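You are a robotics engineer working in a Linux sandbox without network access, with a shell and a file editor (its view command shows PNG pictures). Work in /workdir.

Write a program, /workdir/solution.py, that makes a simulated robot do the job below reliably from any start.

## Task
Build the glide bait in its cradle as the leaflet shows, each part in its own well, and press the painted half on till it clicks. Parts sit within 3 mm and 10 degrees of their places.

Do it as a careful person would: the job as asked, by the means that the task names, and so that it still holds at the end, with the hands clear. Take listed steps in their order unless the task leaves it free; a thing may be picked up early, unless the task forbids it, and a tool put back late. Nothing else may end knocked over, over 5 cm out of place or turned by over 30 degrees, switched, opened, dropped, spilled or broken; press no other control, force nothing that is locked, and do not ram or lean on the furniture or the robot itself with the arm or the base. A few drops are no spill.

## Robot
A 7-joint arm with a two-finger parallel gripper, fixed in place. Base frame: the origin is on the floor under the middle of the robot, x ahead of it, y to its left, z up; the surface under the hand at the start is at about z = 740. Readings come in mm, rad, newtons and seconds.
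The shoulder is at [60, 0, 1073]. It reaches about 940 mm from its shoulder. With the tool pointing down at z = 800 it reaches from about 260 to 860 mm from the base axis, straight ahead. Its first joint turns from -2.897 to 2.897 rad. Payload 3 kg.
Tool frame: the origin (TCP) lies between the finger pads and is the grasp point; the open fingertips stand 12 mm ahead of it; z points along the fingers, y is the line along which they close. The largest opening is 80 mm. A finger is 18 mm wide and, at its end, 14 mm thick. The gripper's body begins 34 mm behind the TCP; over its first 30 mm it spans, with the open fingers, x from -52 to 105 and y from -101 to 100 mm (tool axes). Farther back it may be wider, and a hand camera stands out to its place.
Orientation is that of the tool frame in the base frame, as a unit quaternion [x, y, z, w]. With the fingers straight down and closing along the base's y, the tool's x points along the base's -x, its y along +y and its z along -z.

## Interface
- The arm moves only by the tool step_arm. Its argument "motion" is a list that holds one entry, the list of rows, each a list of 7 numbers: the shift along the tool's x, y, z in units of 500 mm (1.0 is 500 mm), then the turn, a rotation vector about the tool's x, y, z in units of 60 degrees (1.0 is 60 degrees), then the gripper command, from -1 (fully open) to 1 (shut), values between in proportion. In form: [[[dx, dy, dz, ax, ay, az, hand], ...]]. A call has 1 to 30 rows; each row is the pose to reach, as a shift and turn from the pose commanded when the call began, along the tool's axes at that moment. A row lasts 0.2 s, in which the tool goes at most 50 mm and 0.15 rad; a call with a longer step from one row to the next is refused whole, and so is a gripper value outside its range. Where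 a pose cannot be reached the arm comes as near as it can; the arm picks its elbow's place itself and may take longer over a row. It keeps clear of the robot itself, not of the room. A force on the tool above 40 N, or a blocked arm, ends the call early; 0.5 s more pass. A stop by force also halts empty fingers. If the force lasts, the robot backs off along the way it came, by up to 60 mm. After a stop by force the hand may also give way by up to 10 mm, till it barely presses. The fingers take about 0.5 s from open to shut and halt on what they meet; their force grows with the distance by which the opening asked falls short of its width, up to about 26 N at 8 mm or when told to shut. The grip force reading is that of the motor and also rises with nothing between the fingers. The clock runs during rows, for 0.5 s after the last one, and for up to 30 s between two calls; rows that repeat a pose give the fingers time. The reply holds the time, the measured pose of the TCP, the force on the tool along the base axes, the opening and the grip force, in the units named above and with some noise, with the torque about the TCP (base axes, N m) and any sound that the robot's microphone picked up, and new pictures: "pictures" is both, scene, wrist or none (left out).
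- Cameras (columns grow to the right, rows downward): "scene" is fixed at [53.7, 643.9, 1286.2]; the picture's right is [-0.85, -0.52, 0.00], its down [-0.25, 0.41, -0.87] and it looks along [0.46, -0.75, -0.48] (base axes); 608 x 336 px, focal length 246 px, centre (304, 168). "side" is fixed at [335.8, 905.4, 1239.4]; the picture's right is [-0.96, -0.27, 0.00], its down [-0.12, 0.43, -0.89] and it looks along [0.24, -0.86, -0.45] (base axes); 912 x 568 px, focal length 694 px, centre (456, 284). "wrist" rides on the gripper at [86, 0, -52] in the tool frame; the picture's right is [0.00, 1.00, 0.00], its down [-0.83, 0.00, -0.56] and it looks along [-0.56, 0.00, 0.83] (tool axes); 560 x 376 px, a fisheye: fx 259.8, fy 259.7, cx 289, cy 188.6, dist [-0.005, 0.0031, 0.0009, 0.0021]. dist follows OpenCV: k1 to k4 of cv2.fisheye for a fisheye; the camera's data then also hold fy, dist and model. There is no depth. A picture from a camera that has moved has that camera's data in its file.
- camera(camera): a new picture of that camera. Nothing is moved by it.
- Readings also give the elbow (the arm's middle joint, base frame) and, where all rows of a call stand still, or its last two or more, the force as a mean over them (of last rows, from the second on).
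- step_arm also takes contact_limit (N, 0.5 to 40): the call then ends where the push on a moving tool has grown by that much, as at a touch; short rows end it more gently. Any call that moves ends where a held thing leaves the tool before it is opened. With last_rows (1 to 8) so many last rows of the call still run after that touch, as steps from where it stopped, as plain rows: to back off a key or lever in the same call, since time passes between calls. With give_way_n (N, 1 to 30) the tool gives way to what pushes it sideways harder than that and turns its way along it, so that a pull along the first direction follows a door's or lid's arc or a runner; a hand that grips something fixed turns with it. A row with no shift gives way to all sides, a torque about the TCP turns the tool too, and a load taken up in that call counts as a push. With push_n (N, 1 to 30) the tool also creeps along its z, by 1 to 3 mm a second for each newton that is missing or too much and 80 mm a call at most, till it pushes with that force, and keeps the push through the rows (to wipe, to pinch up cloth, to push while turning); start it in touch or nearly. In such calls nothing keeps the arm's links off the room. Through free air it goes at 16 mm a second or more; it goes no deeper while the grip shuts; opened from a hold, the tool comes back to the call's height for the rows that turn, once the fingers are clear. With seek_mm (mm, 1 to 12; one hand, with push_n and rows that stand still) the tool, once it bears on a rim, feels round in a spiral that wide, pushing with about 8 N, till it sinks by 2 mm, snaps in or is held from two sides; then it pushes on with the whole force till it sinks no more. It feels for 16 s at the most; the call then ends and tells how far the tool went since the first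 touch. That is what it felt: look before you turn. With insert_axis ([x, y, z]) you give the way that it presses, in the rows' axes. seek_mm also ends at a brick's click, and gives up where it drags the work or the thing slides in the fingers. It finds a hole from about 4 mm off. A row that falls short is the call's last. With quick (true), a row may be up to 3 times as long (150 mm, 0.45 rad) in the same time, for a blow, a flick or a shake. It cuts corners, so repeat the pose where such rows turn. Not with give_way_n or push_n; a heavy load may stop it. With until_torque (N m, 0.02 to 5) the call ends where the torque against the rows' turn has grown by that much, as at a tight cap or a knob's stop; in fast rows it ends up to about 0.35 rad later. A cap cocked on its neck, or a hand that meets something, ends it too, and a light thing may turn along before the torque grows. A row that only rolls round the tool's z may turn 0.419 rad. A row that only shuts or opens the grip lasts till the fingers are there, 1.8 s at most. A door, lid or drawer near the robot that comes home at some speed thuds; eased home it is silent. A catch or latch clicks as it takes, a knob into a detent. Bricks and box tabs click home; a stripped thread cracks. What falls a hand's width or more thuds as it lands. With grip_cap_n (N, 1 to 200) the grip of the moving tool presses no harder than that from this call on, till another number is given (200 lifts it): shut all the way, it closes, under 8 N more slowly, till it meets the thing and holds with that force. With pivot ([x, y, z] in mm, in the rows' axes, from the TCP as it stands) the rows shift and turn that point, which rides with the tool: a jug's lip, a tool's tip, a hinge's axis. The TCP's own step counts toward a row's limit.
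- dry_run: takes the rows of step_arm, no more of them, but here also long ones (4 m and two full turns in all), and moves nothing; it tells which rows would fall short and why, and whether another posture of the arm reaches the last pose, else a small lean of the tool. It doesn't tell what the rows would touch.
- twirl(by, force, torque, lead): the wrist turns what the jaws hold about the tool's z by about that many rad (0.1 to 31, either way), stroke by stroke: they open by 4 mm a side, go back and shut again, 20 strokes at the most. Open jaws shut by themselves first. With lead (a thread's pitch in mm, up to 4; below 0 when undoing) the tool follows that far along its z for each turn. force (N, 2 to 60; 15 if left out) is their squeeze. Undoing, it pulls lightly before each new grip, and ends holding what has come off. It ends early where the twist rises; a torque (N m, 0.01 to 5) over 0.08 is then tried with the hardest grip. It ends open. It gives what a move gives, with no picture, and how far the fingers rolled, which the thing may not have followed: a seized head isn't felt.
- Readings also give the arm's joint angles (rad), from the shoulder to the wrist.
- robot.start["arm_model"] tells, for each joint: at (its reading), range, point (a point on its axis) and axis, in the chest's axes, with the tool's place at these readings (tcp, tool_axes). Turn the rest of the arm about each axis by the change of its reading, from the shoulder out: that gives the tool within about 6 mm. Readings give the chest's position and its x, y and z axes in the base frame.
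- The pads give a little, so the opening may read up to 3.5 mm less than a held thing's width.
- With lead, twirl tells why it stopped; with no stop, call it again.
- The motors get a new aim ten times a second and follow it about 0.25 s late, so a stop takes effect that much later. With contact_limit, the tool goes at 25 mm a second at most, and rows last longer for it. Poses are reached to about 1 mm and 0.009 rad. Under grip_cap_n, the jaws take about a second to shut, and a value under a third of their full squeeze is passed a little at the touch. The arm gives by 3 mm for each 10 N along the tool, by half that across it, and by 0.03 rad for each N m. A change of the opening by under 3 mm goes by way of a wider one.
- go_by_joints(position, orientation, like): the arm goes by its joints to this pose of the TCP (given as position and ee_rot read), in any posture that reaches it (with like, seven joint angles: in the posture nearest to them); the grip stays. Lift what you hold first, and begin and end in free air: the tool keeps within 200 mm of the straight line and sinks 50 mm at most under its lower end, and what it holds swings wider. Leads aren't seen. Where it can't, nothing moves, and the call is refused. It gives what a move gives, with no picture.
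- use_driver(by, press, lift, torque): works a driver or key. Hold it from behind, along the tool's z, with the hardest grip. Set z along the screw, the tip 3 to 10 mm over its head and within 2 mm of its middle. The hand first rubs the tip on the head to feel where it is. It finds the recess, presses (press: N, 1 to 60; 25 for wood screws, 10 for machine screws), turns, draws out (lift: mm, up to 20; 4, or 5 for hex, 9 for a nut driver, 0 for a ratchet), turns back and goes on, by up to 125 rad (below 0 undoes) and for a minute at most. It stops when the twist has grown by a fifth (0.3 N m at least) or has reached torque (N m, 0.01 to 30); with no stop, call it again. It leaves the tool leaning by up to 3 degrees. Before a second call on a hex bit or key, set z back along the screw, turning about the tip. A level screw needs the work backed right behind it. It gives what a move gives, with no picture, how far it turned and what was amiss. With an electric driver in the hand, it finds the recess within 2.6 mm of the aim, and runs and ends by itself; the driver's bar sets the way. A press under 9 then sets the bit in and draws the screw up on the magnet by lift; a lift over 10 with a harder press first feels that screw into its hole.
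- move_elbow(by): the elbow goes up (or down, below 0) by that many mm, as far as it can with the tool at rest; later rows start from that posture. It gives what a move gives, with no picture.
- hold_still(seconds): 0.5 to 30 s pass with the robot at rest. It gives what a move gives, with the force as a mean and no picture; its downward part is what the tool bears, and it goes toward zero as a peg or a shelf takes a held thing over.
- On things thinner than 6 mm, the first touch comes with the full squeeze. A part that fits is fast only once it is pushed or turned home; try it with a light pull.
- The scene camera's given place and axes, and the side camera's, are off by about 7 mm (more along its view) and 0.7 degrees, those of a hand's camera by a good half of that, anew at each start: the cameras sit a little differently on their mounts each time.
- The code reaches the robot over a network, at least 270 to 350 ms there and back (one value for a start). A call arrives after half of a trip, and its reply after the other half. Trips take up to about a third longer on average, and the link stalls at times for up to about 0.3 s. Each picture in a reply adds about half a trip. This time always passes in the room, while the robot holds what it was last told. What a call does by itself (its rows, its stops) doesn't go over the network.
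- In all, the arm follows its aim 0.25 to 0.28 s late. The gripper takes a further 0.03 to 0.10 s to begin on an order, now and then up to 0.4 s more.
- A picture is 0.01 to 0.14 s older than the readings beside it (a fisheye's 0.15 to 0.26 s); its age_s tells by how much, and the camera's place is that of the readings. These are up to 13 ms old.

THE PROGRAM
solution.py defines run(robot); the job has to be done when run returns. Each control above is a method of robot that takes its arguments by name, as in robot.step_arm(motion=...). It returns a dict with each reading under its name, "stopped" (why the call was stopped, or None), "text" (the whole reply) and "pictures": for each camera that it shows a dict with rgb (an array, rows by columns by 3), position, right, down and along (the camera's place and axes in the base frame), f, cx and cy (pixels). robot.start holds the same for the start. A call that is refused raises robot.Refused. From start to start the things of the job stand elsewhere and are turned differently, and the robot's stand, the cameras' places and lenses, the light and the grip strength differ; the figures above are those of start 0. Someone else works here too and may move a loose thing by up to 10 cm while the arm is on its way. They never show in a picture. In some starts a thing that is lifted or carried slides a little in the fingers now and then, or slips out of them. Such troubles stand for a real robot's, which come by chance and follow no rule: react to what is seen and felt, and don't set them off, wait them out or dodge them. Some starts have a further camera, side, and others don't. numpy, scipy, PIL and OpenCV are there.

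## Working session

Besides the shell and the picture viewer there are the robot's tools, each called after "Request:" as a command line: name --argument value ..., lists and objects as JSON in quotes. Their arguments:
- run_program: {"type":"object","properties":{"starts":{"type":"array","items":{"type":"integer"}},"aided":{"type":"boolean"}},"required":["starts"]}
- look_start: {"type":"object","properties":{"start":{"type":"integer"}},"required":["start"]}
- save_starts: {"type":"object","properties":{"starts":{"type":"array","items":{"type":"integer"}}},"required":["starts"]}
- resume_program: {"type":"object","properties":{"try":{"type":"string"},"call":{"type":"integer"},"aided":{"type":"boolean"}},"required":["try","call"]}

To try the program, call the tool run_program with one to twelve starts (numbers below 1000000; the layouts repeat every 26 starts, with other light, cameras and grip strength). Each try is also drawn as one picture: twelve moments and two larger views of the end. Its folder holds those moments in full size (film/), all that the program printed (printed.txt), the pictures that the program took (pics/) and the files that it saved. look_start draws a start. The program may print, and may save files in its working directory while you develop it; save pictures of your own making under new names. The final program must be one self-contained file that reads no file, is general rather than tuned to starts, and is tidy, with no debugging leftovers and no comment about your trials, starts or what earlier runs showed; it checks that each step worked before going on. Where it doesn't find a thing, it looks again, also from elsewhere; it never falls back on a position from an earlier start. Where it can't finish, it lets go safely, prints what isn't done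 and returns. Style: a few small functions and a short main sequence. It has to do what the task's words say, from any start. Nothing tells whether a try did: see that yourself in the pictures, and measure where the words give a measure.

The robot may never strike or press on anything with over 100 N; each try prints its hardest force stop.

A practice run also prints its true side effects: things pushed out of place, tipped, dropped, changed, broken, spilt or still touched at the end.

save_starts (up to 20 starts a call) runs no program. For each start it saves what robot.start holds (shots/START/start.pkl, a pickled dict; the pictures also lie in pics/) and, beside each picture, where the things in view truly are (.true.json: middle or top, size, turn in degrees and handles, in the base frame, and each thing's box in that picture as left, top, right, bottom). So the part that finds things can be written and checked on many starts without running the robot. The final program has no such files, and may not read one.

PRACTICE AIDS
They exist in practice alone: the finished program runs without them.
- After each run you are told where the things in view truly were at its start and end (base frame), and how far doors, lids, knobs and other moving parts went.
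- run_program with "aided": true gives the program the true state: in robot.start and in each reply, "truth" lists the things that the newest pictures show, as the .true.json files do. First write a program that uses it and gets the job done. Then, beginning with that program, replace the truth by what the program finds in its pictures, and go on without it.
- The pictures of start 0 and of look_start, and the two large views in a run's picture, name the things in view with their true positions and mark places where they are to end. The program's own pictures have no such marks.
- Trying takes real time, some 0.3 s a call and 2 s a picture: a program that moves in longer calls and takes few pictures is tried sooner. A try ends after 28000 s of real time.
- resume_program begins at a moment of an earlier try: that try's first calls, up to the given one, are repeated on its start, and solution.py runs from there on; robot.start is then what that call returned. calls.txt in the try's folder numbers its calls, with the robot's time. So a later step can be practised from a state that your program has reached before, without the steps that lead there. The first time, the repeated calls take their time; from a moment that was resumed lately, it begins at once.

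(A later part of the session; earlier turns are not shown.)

View /tmp/a.png

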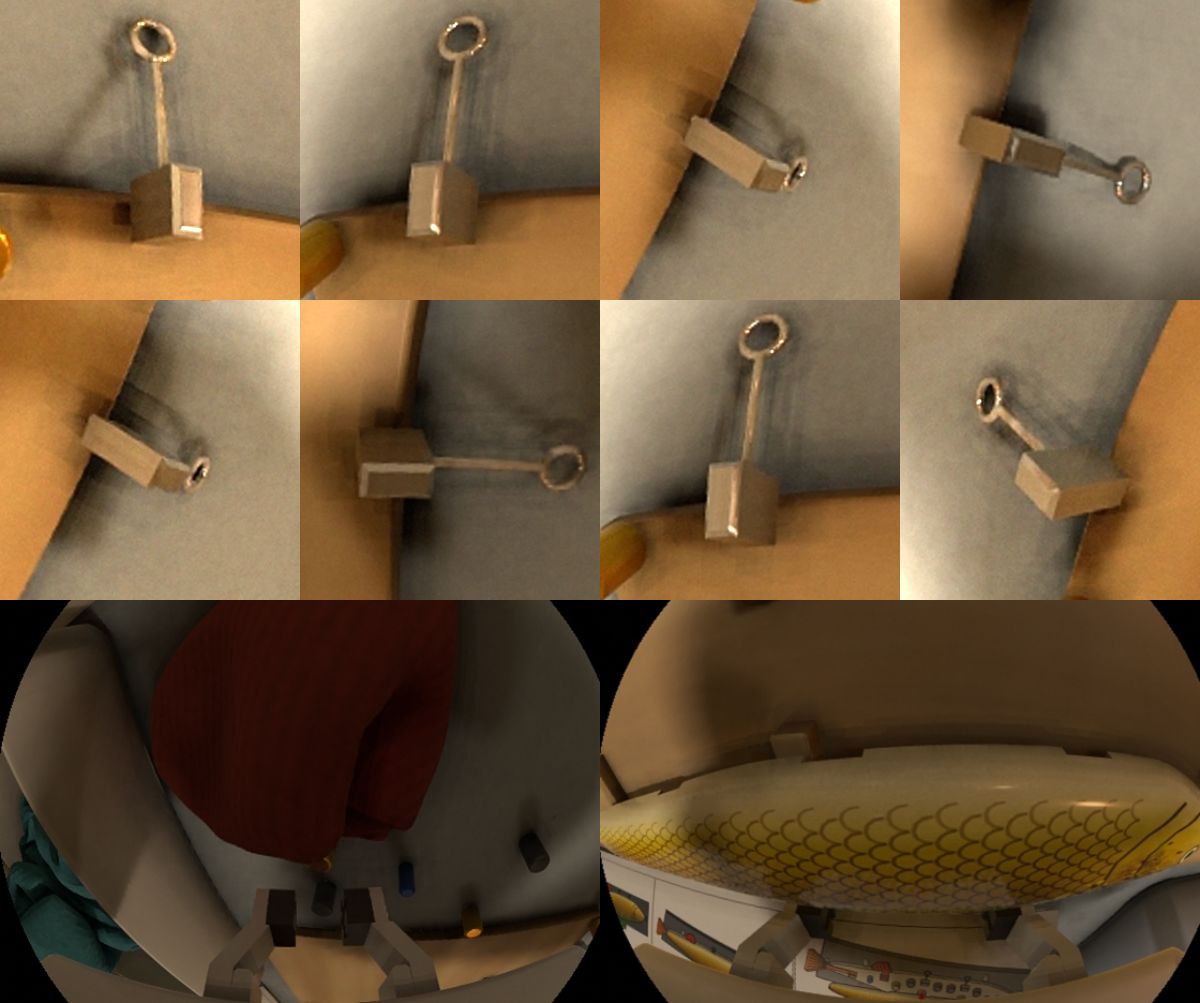

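```bash
cd /workdir; wc -l src/*.py; cat src/10_data.py src/20_shape.py
```

```text
  178 src/10_data.py
  114 src/20_shape.py
  153 src/30_view.py
  146 src/32_find.py
  125 src/40_arm.py
  198 src/50_bench.py
  243 src/60_plan.py
  191 src/70_look.py
  230 src/80_handle.py
  127 src/90_halves.py
 1705 total
"""Builds the glide bait in its cradle.

The hand camera is calibrated on the wells of the lower half.  Every part is then found in a survey, located by
fitting its edges in several close pictures, stood up first if it lies, checked in the fingers, set into its well
and checked again.  Lengths are in mm, angles in degrees; a pose is a 4 x 4 matrix.
"""
from contextlib import suppress
from copy import copy
from functools import cache, cached_property
from itertools import product
from typing import NamedTuple

import cv2
import numpy as np
from numpy.linalg import inv, norm
from scipy.ndimage import median_filter
from scipy.spatial.transform import Rotation as Rot

# ------------------------------------------------------------------------------------------------- the kit
# Bait frame: on the lower half's flat face, x to the tail, y to the back.  A part's frame lies in its peg's middle.
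LEAFLET = [("weight", -80, -13), ("weight", -40, -15), ("weight", -20, -15), ("weight", 20, -14),
           ("rattle", -60, 5), ("rattle", 0, 5), ("rattle", 40, -2), ("dowel", -98, -1), ("dowel", 80, -4),
           ("hanger", -60, -20), ("hanger", 0, -20), ("tie", -118, -4),
           ("green fin", -40, 17), ("yellow fin", 20, 14), ("red fin", 60, -14), ("tail fin", 108.4, -5)]
OUTLINE = np.array([
    (-144.8, -4), (-143.8, -6.2), (-141, -8.7), (-132, -13.5), (-115, -20.8), (-96, -26.6), (-87, -28.2),
    (-56, -29.8), (-29, -30.1), (-2, -29.5), (25, -28.2), (39, -26.5), (72, -21.6), (100, -18.4), (130, -14),
    (140.5, -11.2), (144.2, -8.3), (145.5, -4.4), (144.2, -0.7), (139.4, 2.1), (127, 4.2), (105, 6.9), (73, 11.9),
    (61, 14.4), (33, 21.2), (16, 24.1), (0, 26), (-19, 27.6), (-34, 28.1), (-49, 27.2), (-70, 23.8), (-93, 19.6),
    (-112, 15.4), (-123, 12.5), (-130, 9.8), (-137, 5.5), (-141, 2), (-144.2, -1.8)])
RADII = {"weight": 6, "rattle": 6, "dowel": 4}
WIRES = {"hanger": ((0, -3), (0, -17.6)), "tie": ((-6, 0), (-33.4, 0))}      # the wire's root, the eye's middle
PLATES = {
    "green fin": [(5, 3), (5, 12.2), (29.7, 12), (26, 20.5), (8.2, 32.4), (-7, 34), (-15.6, 13), (-5, 12.5), (-5, 3)],
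    "yellow fin": [(5, 3), (5, 10.5), (31.6, 6.4), (35.1, 14.1), (13.2, 27), (-2.2, 28.9), (-9.7, 12.7), (-5, 12),
                   (-5, 3)],
    "red fin": [(-5, -3), (-5, -12.6), (-8.6, -13.4), (0.3, -29.3), (13.9, -26.4), (23.4, -15.1), (19.5, -9.5),
                (5, -11.3), (5, -3)],
    "tail fin": [(6, -3), (40, -3), (40, -5), (70, -23.7), (76.5, -21.3), (76.5, 21.3), (70, 23.7), (40, 5), (40, 3),
                 (6, 3)]}
PLATE_Z, WIRE_Z, WIRE_R, EYE_R, CHAMFER, SEAT_Z, HALF_THICK = (0.2, 1.8), 0.3, 0.75, 3.7, 1.1, 0.6, 16
SEATED = 2.6      # how high a peg may be seen to stand in its well
HALF_GRIP = (-15, -1.2)      # where a half is widest, near its centre of mass
PRESS_POINTS, LID_Z = [(-15, -1), (-85, -3), (60, -4)], 0.6      # on the painted half's flat top; its height when home
COLOURS = {"cradle": (105, 105, 105), "lower half": (185, 165, 125), "painted half": (165, 120, 15)}
# A tint is the logarithm of red and of blue over green, with the table as grey; a hue is its direction.
TINTS = {"weight": (0.05, -0.1), "hanger": (0.1, -0.17), "tie": (0.1, -0.17), "dowel": (-0.15, 0.25),
         "rattle": (0.35, -0.95)}
HUES = {"red fin": (-32, 10), "tail fin": (-65, -32), "yellow fin": (-93, -65), "green fin": (-150, -93)}
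# The directions in a part that point up when it rests on level ground, if it does not stand upright.
RESTS = {"weight": [(1, 0, 0)], "rattle": [(1, 0, 0)], "dowel": [(1, 0, 0)],
         "hanger": [(0, 0.39, 0.92), (1, 0, 0), (0, -1, 0)], "tie": [(0.26, 0, 0.97), (0, 1, 0)],
         "green fin": [(-0.03, -0.28, 0.96), (0, -0.22, -0.98)], "yellow fin": [(-0.1, -0.3, 0.95), (0, -0.25, -0.97)],
         "red fin": [(-0.15, 0.29, 0.94), (-0.12, 0.23, -0.96)], "tail fin": [(-0.13, 0, 0.99)]}

# Bench frame: the bait frame of a lower half that sits in the cradle.  Boxes are (x0, x1, y0, y1, top).
TABLE_Z, BOARD_Z, RAIL_Z, CRADLE_Z = -39.4, -30.4, -22.4, -16
LID_LEVELS = [(RAIL_Z, 0.15), (LID_Z, 0.15), (TABLE_Z, 0.05), (BOARD_Z, 0.05), (9 + SEAT_Z, 0.1)]      # and their credit
BOARD, CRADLE = (-368, 368, -47, 229, BOARD_Z), (-160, 160, -43.5, 36.5, CRADLE_Z)
BLOCKS = [(-328, -294, 166, 174, -21), (-232, -204, 166, 174, -21), (-321, -286, 68, 84, -21),
          (-225, -210, 63, 72, -21), (196, 206, 55, 63, -21), (244, 254, 55, 63, -21), (277, 287, 23, 34, -21),
          (46, 55, 73, 130, -22.4), (-74, -65, 73, 130, -22.4), (46, 55, 163, 222, -22.4), (-74, -65, 163, 222, -22.4)]
BINS, WALL = [(-620, -238, 247, 460, 14), (261, 590, 248, 460, 32)], (590, 620, -300, 460, 900)
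POSTS = [(-148.6, -3.7), (-89, 24), (-88.5, -32.5), (89.5, 13.5), (90, -24), (149.3, -3.7)]
SHEET_HALF, SHEET_FOOT, SHEET_SLOPE, CLOTH_TOP = 210, 250, 2.2, -8      # the leaflet leans back; cloths lie about
MAP_X, MAP_Y = np.arange(-600., 620), np.arange(-300., 460)

# Tool frame.
TIP, FINGER_HALF, FINGER_THICK = 12.4, 9, 14
HAND_BOXES = [((-24, -101, -62), (24, 101, -34)), ((-34, -103, -104), (34, 103, -62)),
              ((-52, -40, -104), (-24, 40, -45)), ((50, -24, -100), (95, 24, -48)), ((95, -24, -100), (110, 24, -63)),
              ((-55, -55, -290), (55, 55, -104))]
CAMERA_AT, CAMERA_AXES = np.array([86.5, 0, -52.8]), np.array([(0, 1, 0), (-0.83, 0, -0.558), (-0.558, 0, 0.83)]).T
DOWN = np.diag([-1., 1., -1.])

# Base frame.
SHOULDER, TABLE_TOP, WRIST_MIDDLE = np.array([60., 0., 1073.]), 740, 45
UP = np.array([0., 0., 1.])

# For fitting: how far edges are sought, round by round (pixels), and the spread of a thing that stays level.
FAR, NEAR, LEVEL = (14, 10, 7, 5, 3, 2, 1.4, 1, 1), (3, 2, 1.4, 1), (30, 30, 0.02, 0.005, 0.005, 10)


class Trouble(Exception):
    """A step did not work out."""


# ------------------------------------------------------------------------------------------------- geometry
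def pose(p=(0, 0, 0), R=np.eye(3)):
    T = np.zeros(np.broadcast_shapes(np.shape(p)[:-1], np.shape(R)[:-2]) + (4, 4))
    T[..., :3, :3], T[..., :3, 3], T[..., 3, 3] = R, p, 1
    return T


def rot(x=0., y=0., z=0.):
    return Rot.from_rotvec(np.stack(np.broadcast_arrays(x, y, z), -1), degrees=True).as_matrix()


def rotvec(R):
    return Rot.from_matrix(R[..., :3, :3]).as_rotvec(degrees=True)


def apply(T, points):
    shift = T[:3, 3] if T.ndim == 2 else T[:, None, :3, 3]
    return np.asarray(points, float) @ T[..., :3, :3].swapaxes(-1, -2) + shift


def unit(v):
    return v / (norm(v, axis=-1, keepdims=True) + 1e-12)


def angle(a, b):
    return np.degrees(np.arccos(np.clip(np.sum(unit(a) * unit(b), -1), -1, 1)))


def swing(a, b):
    """The shortest turn that takes direction a to direction b."""
    axis = np.cross(a, b)
    return rot(*(unit(axis if norm(axis) > 1e-9 else np.cross(a, [0.6, 0.8, 0])) * angle(a, b)))


def heading(T):
    return np.degrees(np.arctan2(T[1, 0], T[0, 0]))


def raised(T, by):
    return pose(by * UP) @ T


def levelled(T):
    return pose(T[:3, 3], rot(z=heading(T)))


def at_height(xy, z):
    xy = np.asarray(xy, float)
    return np.concatenate([xy, np.full(xy.shape[:-1] + (1,), float(z))], -1)


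def circle(radius, n, middle=(0, 0)):
    a = (np.arange(n) + 0.5) * 2 * np.pi / n
    return radius * np.c_[np.cos(a), np.sin(a)] + middle


def rectangle(x0, x1, y0, y1):
    return np.array([(x0, y0), (x1, y0), (x1, y1), (x0, y1)], float)


def rounded(x0, x1, y0, y1, radius):
    return np.vstack([circle(radius, 16, xy) for xy in rectangle(x0 + radius, x1 - radius, y0 + radius, y1 - radius)])


def grid(*ranges):
    return np.stack(np.meshgrid(*ranges, indexing="ij"), -1).reshape(-1, len(ranges))


def box_points(low, high, step):
    """Points on the surface of a box."""
    points = grid(*[np.linspace(a, b, int(np.ceil((b - a) / step)) + 1) for a, b in zip(low, high)])
    return points[(np.isclose(points, low) | np.isclose(points, high)).any(1)]


def behind_box(points, eye, low, high):
    """Which points the box hides from the eye."""
    way = eye - points + 1e-9
    t0, t1 = (np.asarray(low) - points) / way, (np.asarray(high) - points) / way
    return np.maximum(np.minimum(t0, t1).max(1), 0) < np.minimum(np.maximum(t0, t1).min(1), 1)


def inside(polygon, xy):
    a, b = polygon[:, None], np.roll(polygon, -1, 0)[:, None]
    spans = (a[..., 1] > xy[:, 1]) != (b[..., 1] > xy[:, 1])
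    cross = a[..., 0] + (xy[:, 1] - a[..., 1]) * (b[..., 0] - a[..., 0]) / (b[..., 1] - a[..., 1] + 1e-12)
    return (spans & (xy[:, 0] < cross)).sum(0) % 2 == 1


SPHERE = Rot.create_group("I").apply(unit(np.array([0.1, 0.37, 1])))      # sixty directions all round


# ------------------------------------------------------------------------------------------------- shapes
class Shape:
    """A thing as points on its edges.  Each row: point, tangent, the two faces' normals, tube radius, length and
    whether the edge counts only where it is the outline."""

    def __init__(self, step, painted=False):
        self.step, self.painted, self.rows, self.core, self.plate = step, painted, np.zeros((0, 15)), None, None

    def line(self, a, b, face=UP, other=UP, radius=0., rim=False):
        length = norm(b - a)
        n = max(1, round(length / self.step))
        rest = np.r_[(b - a) / length, face, other, radius, length / n, rim]
        self.rows = np.vstack([self.rows] + [np.r_[a + (b - a) * (k + 0.5) / n, rest] for k in range(n)])

    def loop(self, xy, z, slopes=(90, 90), rim=False, closed=True):
        """A level edge round an anticlockwise polygon, between faces whose normals rise by the given slopes."""
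        points = at_height(xy, z)
        for a, b in zip(points if closed else points[:-1], np.roll(points, -1, 0)):
            out = unit(np.cross(b - a, UP))
            self.line(a, b, *[out * np.cos(s) + UP * np.sin(s) for s in np.radians(slopes)], rim=rim)

    def tube(self, points, radius):
        for a, b in zip(points[:-1], points[1:]):
            self.line(a, b, radius=radius)
            self.line(a, b, radius=-radius)

    @property
    def points(self):
        return self.rows[:, :3]

    def edges(self, T, eye):
        """Points, tangents and seen lengths of the edges that show from the eye when the thing stands at T."""
        eye = apply(inv(T), eye)
        P, tangent, face, other, (radius, length, rim) = (*np.split(self.rows[:, :12], 4, 1), self.rows[:, 12:].T)
        ray = unit(eye - P)
        across = np.cross(tangent, ray)
        P = P + radius[:, None] * unit(across)
        a, b = np.sum(face * ray, 1) > 0, np.sum(other * ray, 1) > 0
        shows = (radius != 0) | np.where(rim > 0, a != b, a | b)
        if self.core is not None:
            shows &= ~behind_box(P, eye, -self.core, self.core)
        if self.plate is not None:
            reach = (np.mean(PLATE_Z) - P[:, 2]) / ray[:, 2]
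            shows &= (reach * abs(ray[:, 2]) < 1) | ~inside(self.plate, (P + ray * reach[:, None])[:, :2])
        return apply(T, P[shows]), tangent[shows] @ T[:3, :3].T, (length * norm(across, axis=1))[shows]


def part_shape(kind):
    shape, c = Shape(1.6), CHAMFER
    if kind in RADII:
        r = RADII[kind]
        outer, inner = circle(r, 4 * r), circle(r - c, 4 * r)
        shape.tube(np.array([(0, 0, c - 9.), (0, 0, 9 - c)]), r)
    else:
        outer, inner = rectangle(-6, 6, -3, 3), rectangle(c - 6, 6 - c, c - 3, 3 - c)
        shape.core = np.array([5.7, 2.7, 9 - c])
        for x, y in outer:
            shape.line(np.array([x, y, c - 9]), np.array([x, y, 9 - c]), (np.sign(x), 0, 0), (0, np.sign(y), 0))
    for end in (1, -1):
        shape.loop(inner, end * 9, (end * 90, end * 45))
        shape.loop(outer, end * (9 - c), (end * 45, 0))
    if kind in WIRES:
        root, middle = np.array(WIRES[kind], float)
        shape.tube(at_height([root, middle + unit(root - middle) * (EYE_R + WIRE_R)], WIRE_Z), WIRE_R)
        shape.tube(at_height(circle(EYE_R, 14, middle)[np.arange(15) % 14], WIRE_Z), WIRE_R)
    if kind in PLATES:
        shape.plate = np.array(PLATES[kind], float)
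        for z, slope in zip(PLATE_Z, (-90, 90)):
            shape.loop(shape.plate, z, (slope, 0), rim=True, closed=False)
    return shape


def equals(kind):
    """The turns that leave a part as it was."""
    if kind in RADII:
        turn, flip = grid(np.arange(0, 360, 15), [0, 180]).T
        return pose(R=rot(z=turn) @ rot(y=flip))
    return pose(R=np.array([rot()] + {"hanger": [rot(y=180)], "tie": [rot(x=180)]}.get(kind, [])))


def well_outline(kind, x, y):
    return circle(RADII[kind] + 0.3, 20, (x, y)) if kind in RADII else rectangle(x - 6.3, x + 6.3, y - 3.3, y + 3.3)


def face_shape(wells):
    """The lower half's face with the given wells open."""
    shape = Shape(2.5)
    shape.loop(OUTLINE, 0)
    for well in wells:
        shape.loop(well_outline(*well), 0)
    return shape


def cradle_shape():
    shape = Shape(4)
    shape.loop(OUTLINE, CRADLE_Z)
    shape.loop(rectangle(*CRADLE[:4]), CRADLE_Z, (90, 0), rim=True)
    return shape


def dome_shape():
    """The painted half's outline from any side: level loops round its rounded rim."""
    shape = Shape(2.5, painted=True)
    out = unit(np.roll(OUTLINE, -1, 0) - np.roll(OUTLINE, 1, 0))[:, ::-1] * (1, -1)
    for slope in range(0, 70, 10):
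        inset, z = 13 * (1 - np.cos(np.radians(slope))), 2 + 14 * np.sin(np.radians(slope))
        shape.loop(OUTLINE - inset * out, z * (slope > 0), (slope + 5, slope - 5 if slope else -90), rim=True)
    return shape


SHAPES = {kind: part_shape(kind) for kind, _, _ in LEAFLET}
SHAPES.update({"cradle": cradle_shape(), "lower half": face_shape(LEAFLET), "painted half": dome_shape()})
```

```bash
cd /workdir; cat src/30_view.py src/32_find.py
```

```text
# ------------------------------------------------------------------------------------------------- pictures
class View:
    """A picture of the hand camera.  `mount` is the camera's correction, shared by all views."""

    def __init__(self, picture, tool, opening, mount):
        self.picture, self.rgb, self.tool, self.opening, self.mount = picture, picture["rgb"], tool, opening, mount
        self.focal = np.array([picture["f"], picture["fy"]])
        self.centre, self.dist = np.array([picture["cx"], picture["cy"]]), np.array(picture["dist"])
        axes = np.array([picture["right"], picture["down"], picture["along"]]).T
        self.given, self.blind = pose(tool[:3, 3], Rot.from_matrix(axes).as_matrix()), None

    @property
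    def camera(self):
        return self.given @ self.mount

    @property
    def eye(self):
        return self.camera[:3, 3]

    def project(self, points):
        q = apply(inv(self.camera), points)
        r = np.hypot(q[..., 0], q[..., 1]) + 1e-9
        off_axis = np.arctan2(r, q[..., 2])
        bent = off_axis * np.polyval(np.r_[self.dist[::-1], 1], off_axis ** 2)
        return q[..., :2] * (bent / r)[..., None] * self.focal + self.centre

    def sees(self, points, between=False):
        """Which points lie in the picture, ahead of the fingers or, if asked for, between and beside them."""
        uv = self.project(points)
        ok = (uv[..., 1] > 4) & (norm(uv - self.centre, axis=-1) < 262)
        local, eye = apply(inv(self.tool), points), apply(inv(self.tool), self.eye)
        x, z = (FINGER_HALF + 1, TIP + 1) if not between else (24, -30)
        ok &= (local[..., 0] - eye[0]) * (z - eye[2]) > (local[..., 2] - eye[2]) * (x - eye[0])
        if between:
            for side in (1, -1):
                y0, y1 = sorted([side * (self.opening / 2 + 0.2), side * (self.opening / 2 + FINGER_THICK + 3)])
                ok &= ~behind_box(local, eye, (-FINGER_HALF - 0.5, y0, -40), (FINGER_HALF + 0.5, y1, TIP + 0.5))
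        return ok if self.blind is None or not len(uv) else ok & (lookup(self.blind, uv[None])[0] == 0)

    def past(self, solids):
        """The same view, blind where the convex bodies show."""
        view, blind = copy(self), np.zeros(self.rgb.shape[:2], np.uint8)
        for solid in solids:
            cv2.fillConvexPoly(blind, cv2.convexHull(np.int32(self.project(solid))), 255)
        view.blind = grown(blind, 2)
        return view

    def sample(self, image, points):
        """The values of an image (of any scale) where the points, a 2-D array of them, show."""
        scale = image.shape[0] / self.rgb.shape[0]
        return lookup(image, (self.project(points) + 0.5) * scale - 0.5)

    @cached_property
    def plain(self):
        """The same view without fine patterns, such as painted scales."""
        return View({**self.picture, "rgb": cv2.medianBlur(self.rgb, 9)}, self.tool, self.opening, self.mount)

    @cached_property
    def tensor(self):
        """Products of the relative colour gradients, at twice the picture's scale."""
        image = cv2.resize(self.rgb.astype(np.float32), None, fx=2, fy=2, interpolation=cv2.INTER_CUBIC)
        image = cv2.GaussianBlur(image, (0, 0), 1.1)
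        level = 4 * (cv2.GaussianBlur(image, (0, 0), 7) + 12)
        gx, gy = cv2.Sobel(image, -1, 1, 0) / level, cv2.Sobel(image, -1, 0, 1) / level
        return np.dstack([cv2.transform(g, np.ones((1, 3))) for g in (gx * gx, gx * gy, gy * gy)])

    def edge_strength(self, uv, normals):
        """The squared relative gradient along the normals, less that across them."""
        J = lookup(self.tensor, uv * 2 + 0.5)
        nx, ny = normals[..., 0], normals[..., 1]
        along = J[..., 0] * nx * nx + 2 * J[..., 1] * nx * ny + J[..., 2] * ny * ny
        return np.maximum(3 * along - 2 * (J[..., 0] + J[..., 2]), 0)


class SceneView(View):
    """A picture of the fixed camera.  A plain lens is taken as a fisheye that bends like the tangent."""

    def __init__(self, picture):
        lens = {"fy": picture["f"], "dist": (1 / 3, 2 / 15, 17 / 315, 62 / 2835)}
        super().__init__({**lens, **picture}, pose(picture["position"]), 0, pose())

    def sees(self, points, between=False):
        return (abs(self.project(points) - self.centre) < self.centre).all(-1)


def lookup(image, uv):
    uv = uv.astype(np.float32)
    return cv2.remap(image, uv[..., 0], uv[..., 1], cv2.INTER_LINEAR, borderMode=cv2.BORDER_REPLICATE)


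def edginess(strength):
    """0 to 1: how surely a squared gradient is an edge."""
    return strength / (strength + 0.05 ** 2)


def seen_edges(shape, T, view, between=False):
    """The shape's edges in a picture: points, pixels, normals, pixels moved per mm of shift, lengths in pixels."""
    P, tangent, length = shape.edges(T, view.eye)
    keep = view.sees(P, between)
    P, tangent, length = P[keep], tangent[keep], length[keep]
    uv = view.project(P[:, None] + 0.1 * np.eye(4, 3, -1))
    slope = (uv[:, 1:] - uv[:, :1]) / 0.1
    normals = unit(np.einsum("nk,nkd->nd", tangent, slope))[:, ::-1] * (1, -1)
    pull = np.einsum("nkd,nd->nk", slope, normals)
    return P, uv[:, 0], normals, pull, length * norm(pull, axis=1)


def edge_offsets(view, uv, normals, reach):
    """How far along its normal each point is drawn by the edges within about `reach` pixels, and how firmly."""
    steps = np.linspace(-2.5, 2.5, int(11 + 3 * reach)) * reach
    strength = view.edge_strength(uv[:, None] + normals[:, None] * steps[:, None], normals[:, None])
    kernel = np.exp(-0.5 * (steps / reach) ** 2)
    weights = strength * kernel
    offsets = weights @ steps / (weights.sum(1) + 1e-9)
    return offsets * (1 + 0.7 / reach ** 2), edginess(weights.sum(1) / kernel.sum() * max(1, reach / 1.5))


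def fit(shape, T, views, reaches, spread, axes=np.eye(3), calibrate=False, between=False):
    """Moves the pose T till the shape's edges lie on those of the pictures.  `spread` tells how far T may be off,
    in mm and degrees along the given axes of the thing's frame.  With `calibrate` the camera's mount is fitted too."""
    first, size, axes = T, 12 if calibrate else 6, np.kron(np.eye(2), axes)
    prior = np.eye(size) / 100
    prior[:6, :6] = axes / np.square(spread) @ axes.T
    for reach in np.repeat(reaches, 3):
        back = inv(T) @ first
        H, g = prior, prior[:, :6] @ np.r_[back[:3, 3], rotvec(back)]
        for view in (view.plain if shape.painted else view for view in views):
            P, uv, normals, pull, length = seen_edges(shape, T, view, between)
            if len(P) < 4:
                continue
            offsets, firm = edge_offsets(view, uv, normals, reach)
            J = np.hstack([sign * np.hstack([pull @ F[:3, :3], np.radians(np.cross(P - F[:3, 3], pull) @ F[:3, :3])])
                           for sign, F in ((1, T), (-1, view.camera))[:size // 6]])
            weights = firm * length / 6 / (reach ** 2 + offsets ** 2)
            H, g = H + J.T * weights @ J, g + J.T * weights @ offsets
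        step = np.linalg.solve(H, g)
        T = T @ pose(step[:3], rot(*step[3:6]))
        if calibrate:
            views[0].mount[:] = views[0].mount @ pose(step[6:9], rot(*step[9:]))
    return T


def match(shape, T, views, between=False):
    """How much of the shape's edges the pictures bear out: the share, and the length in pixels."""
    found, total = 0, 1e-9
    for view in (view.plain if shape.painted else view for view in views):
        _, uv, normals, _, length = seen_edges(shape, T, view, between)
        if len(uv):
            found += edginess(view.edge_strength(uv[:, None], normals[:, None]))[:, 0] @ length
            total += length.sum()
    return found / total, total


# ------------------------------------------------------------------------------------------------- finding things
def plane_points(frame, xs, ys, z):
    """A map of points on a level plane: rows go with y, columns with x."""
    return apply(frame, at_height(np.stack(np.meshgrid(xs, ys), -1), z))


def likeness(name, scale):
    """A rough top view of one of the three large things on the wooden board."""
    xs, ys = np.arange(-168, 168.), np.arange(-48, 48.) if name == "cradle" else np.arange(-40, 40.)
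    xy = grid(ys, xs)[:, ::-1]
    image = np.tile(np.float32((150, 105, 60)), (len(xy), 1))
    if name == "cradle":
        image[inside(rectangle(*CRADLE[:4]), xy)] = (55, 55, 55)
    image[inside(OUTLINE, xy)] = COLOURS[name]
    if name == "lower half":
        image[(norm(xy[:, None] - [well[1:] for well in LEAFLET], axis=2) < 6).any(1)] = (70, 60, 45)
    image = cv2.GaussianBlur(image.reshape(len(ys), len(xs), 3), (0, 0), 2)
    return np.log(cv2.resize(image, None, fx=1 / scale, fy=1 / scale, interpolation=cv2.INTER_AREA) + 10)


def spot(name, view, scale=4):
    """The pose in which the large thing looks most like the picture, and how like it is (1 at best)."""
    span, image, best = np.arange(-900, 901, scale), likeness(name, scale), (-1, None)
    z, frame = TABLE_TOP + (33 if name == "lower half" else 23), pose((400, 0, 0))
    points = plane_points(frame, span, span, z)
    top = np.log(view.sample(cv2.GaussianBlur(view.rgb, (0, 0), 0.7), points).astype(np.float32) + 10)
    unseen = ~view.sees(points) | (norm(points - SHOULDER, axis=2) > 1100)
    top[unseen] = top[~unseen].mean(0) + np.random.default_rng(0).normal(0, 0.3, (unseen.sum(), 3))
    for yaw in range(0, 180, 3):
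        turned = cv2.warpAffine(top, cv2.getRotationMatrix2D((len(span) // 2,) * 2, yaw, 1), top.shape[:2],
                                borderMode=cv2.BORDER_REFLECT)
        for flip in (0, 1):
            scores = cv2.matchTemplate(turned, np.rot90(image, 2 * flip).copy(), cv2.TM_CCOEFF_NORMED)
            _, score, _, corner = cv2.minMaxLoc(scores)
            if score > best[0]:
                xy = span[0] + scale * (corner + (np.array(image.shape[1::-1]) - 1) / 2)
                best = score, frame @ pose(R=rot(z=yaw)) @ pose((*xy, z), rot(z=180 * flip))
    return best[::-1]


def oddness(top):
    """How much each point of a top view stands out from the straight bands that run through it."""
    odd = []
    for axis in (0, 1):
        coarse = cv2.resize(top, None, fx=1 / (1 + 3 * axis), fy=1 / (4 - 3 * axis), interpolation=cv2.INTER_AREA)
        band = median_filter(coarse, size=(1, 23, 1) if axis else (23, 1, 1))
        difference = top - cv2.resize(band, top.shape[1::-1])
        grey = difference.mean(2, keepdims=True)
        odd.append(np.sqrt(grey[..., 0] ** 2 + 4 * np.square(difference - grey).sum(2)))
    return np.minimum(np.minimum(*odd), 0.8)


def mosaic(views, frame):
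    """The bench from above: its oddness, its logarithmic colour less the table's, where it was seen, and the
    table's colour."""
    points = plane_points(frame, MAP_X, MAP_Y, BOARD_Z)
    total = np.zeros(points.shape[:2] + (5,), np.float32)
    for view in views:
        rays = view.eye - points
        weight = np.clip((unit(rays)[..., 2] - 0.55) / 0.3, 0, 1) * (200 / norm(rays, axis=2)) ** 2
        x, y, w, h = cv2.boundingRect((weight > 0).astype(np.uint8))
        box = np.s_[y:y + h, x:x + w]
        top = np.log(view.sample(cv2.GaussianBlur(view.rgb, (0, 0), 0.6), points[box]).astype(np.float32) + 8)
        total[box] += np.dstack([oddness(top), top, np.ones((h, w))]) * (weight[box] * view.sees(points[box]))[..., None]
    seen, mean = total[..., 4] > 0.1, total / (total[..., 4:] + 1e-6)
    table = np.median(mean[seen & (MAP_Y < BOARD[2] - 10)[:, None]], 0)
    return mean[..., 0] * seen, mean[..., 1:4] - table[1:4], seen, table[1:4]


def edge_maps(view, middle, half=170):
    """Blurred maps of the edges round a point, one below the other for eight directions, and their corner."""
    corner = np.round(view.project(middle)) - half
    uv = np.stack(np.meshgrid(np.arange(2 * half), np.arange(2 * half)), -1) + corner
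    maps = [edginess(view.edge_strength(uv, np.array([np.cos(a), np.sin(a)]))) for a in np.arange(8) * np.pi / 8]
    return np.vstack([cv2.GaussianBlur(m.astype(np.float32), (0, 0), 1.5) for m in maps]), corner


def rough_poses(kind, views, middle, doubt, grounds, ups):
    """Poses of a part within `doubt` of a point, for each way that it may lie, with the best-fitting ones first."""
    shape, found, thin = SHAPES[kind], [], 1 + (kind in PLATES) + (doubt > 6)
    maps = [edge_maps(view, middle) for view in views]
    centre = (shape.points.max(0) + shape.points.min(0)) / 2
    size = norm(shape.points - centre, axis=1).max()
    shifts = at_height(grid(*[np.linspace(-1, 1, 2 * doubt + 5) * (doubt + size / 2.5)] * 2), 0)
    for up in ups:
        turns = [0] if kind in RADII and up[2] > 0.99 else np.linspace(0, 360, int(12 + 1.8 * size), endpoint=False)
        for R, ground in ((rot(z=turn) @ swing(up, UP), ground) for turn in turns for ground in grounds):
            T = pose(at_height(middle[:2] - (R @ centre)[:2], ground - (shape.points @ R[2]).min()), R)
            scores = np.zeros(len(shifts))
            for view, (image, corner) in zip(views, maps):
                P, uv, normals, _, length = (a[::thin] for a in seen_edges(shape, T, view))
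                if len(P):
                    sheet = np.round(np.arctan2(normals[:, 1], normals[:, 0]) * 8 / np.pi) % 8 * image.shape[1]
                    moved = view.project(P.mean(0) + shifts) - view.project(P.mean(0))
                    spots = np.clip((uv - corner)[:, None] + moved, 0, image.shape[1] - 1)
                    scores += length @ (lookup(image, spots + sheet[:, None, None] * (0, 1)) - 0.25)
            found.append((scores.max(), pose(shifts[scores.argmax()]) @ T))
    return [T for _, T in sorted(found, key=lambda item: -item[0])]


def merit(kind, T, views, between=False):
    share, length = match(SHAPES[kind], T, views, between)
    return (share - 0.4) * np.sqrt(length)


def tint_at(point, views, grey):
    spots = point + grid(*[[-1.5, 0, 1.5]] * 3)[None]
    colour = np.median(np.log(np.vstack([view.sample(view.rgb, spots)[0] for view in views]) + 8.), 0) - grey
    return colour[::2] - colour[1]


def tinted_like(kind, tint):
    if kind in HUES:
        return HUES[kind][0] - 8 < np.degrees(np.arctan2(tint[1], tint[0])) < HUES[kind][1] + 8
    return norm(tint - TINTS[kind]) < 0.65


def rest_ups(kind):
    """The directions in a part that may point up when it rests on level ground."""
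    return np.array([UP, *unit(np.array(RESTS[kind], float))])


def rested(kind, T):
    """The pose T, turned into the nearest way of resting if it differs from that by no more than a fit may."""
    ups = rest_ups(kind)
    if kind in RADII:
        ups = np.array([UP, -UP, unit(T[2, :3] * (1, 1, 0))])
    elif kind in WIRES:
        ups = np.vstack([ups, ups @ equals(kind)[1, :3, :3]])
    up = ups[angle(ups, T[2, :3]).argmin()]
    near = angle(up, T[2, :3]) < (3 if kind in PLATES else 7)
    return pose(T[:3, 3], swing(T[:3, :3] @ up, UP) @ T[:3, :3]) if near else T


def identify(thing, views, grounds, others, leaning):
    """Which of its kinds the thing is and how it lies, apart from the other parts, whose points are given.
    With `leaning` it need not rest on level ground."""
    found = []
    for kind in thing.kinds:
        rough = rough_poses(kind, views, thing.middle, thing.doubt, grounds, rest_ups(kind))[:10]
        if leaning:
            middle = thing.middle if thing.doubt <= 6 else Thing([], None).put(kind, rough[0]).middle
            ups = SPHERE[(SPHERE @ rest_ups(kind).T).max(1) > (-0.25 if kind in PLATES else 0.6)]
            rough += rough_poses(kind, views, middle, 6, grounds, ups)[:10]
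        found += [(kind, fit(SHAPES[kind], T, views, NEAR, (10, 10, 10, 20, 20, 20))) for T in rough]
    return max(found, key=lambda item: merit(*item, views) - 100 * any(norm(item[1][:3, 3] - p) < 6 for p in others))
```

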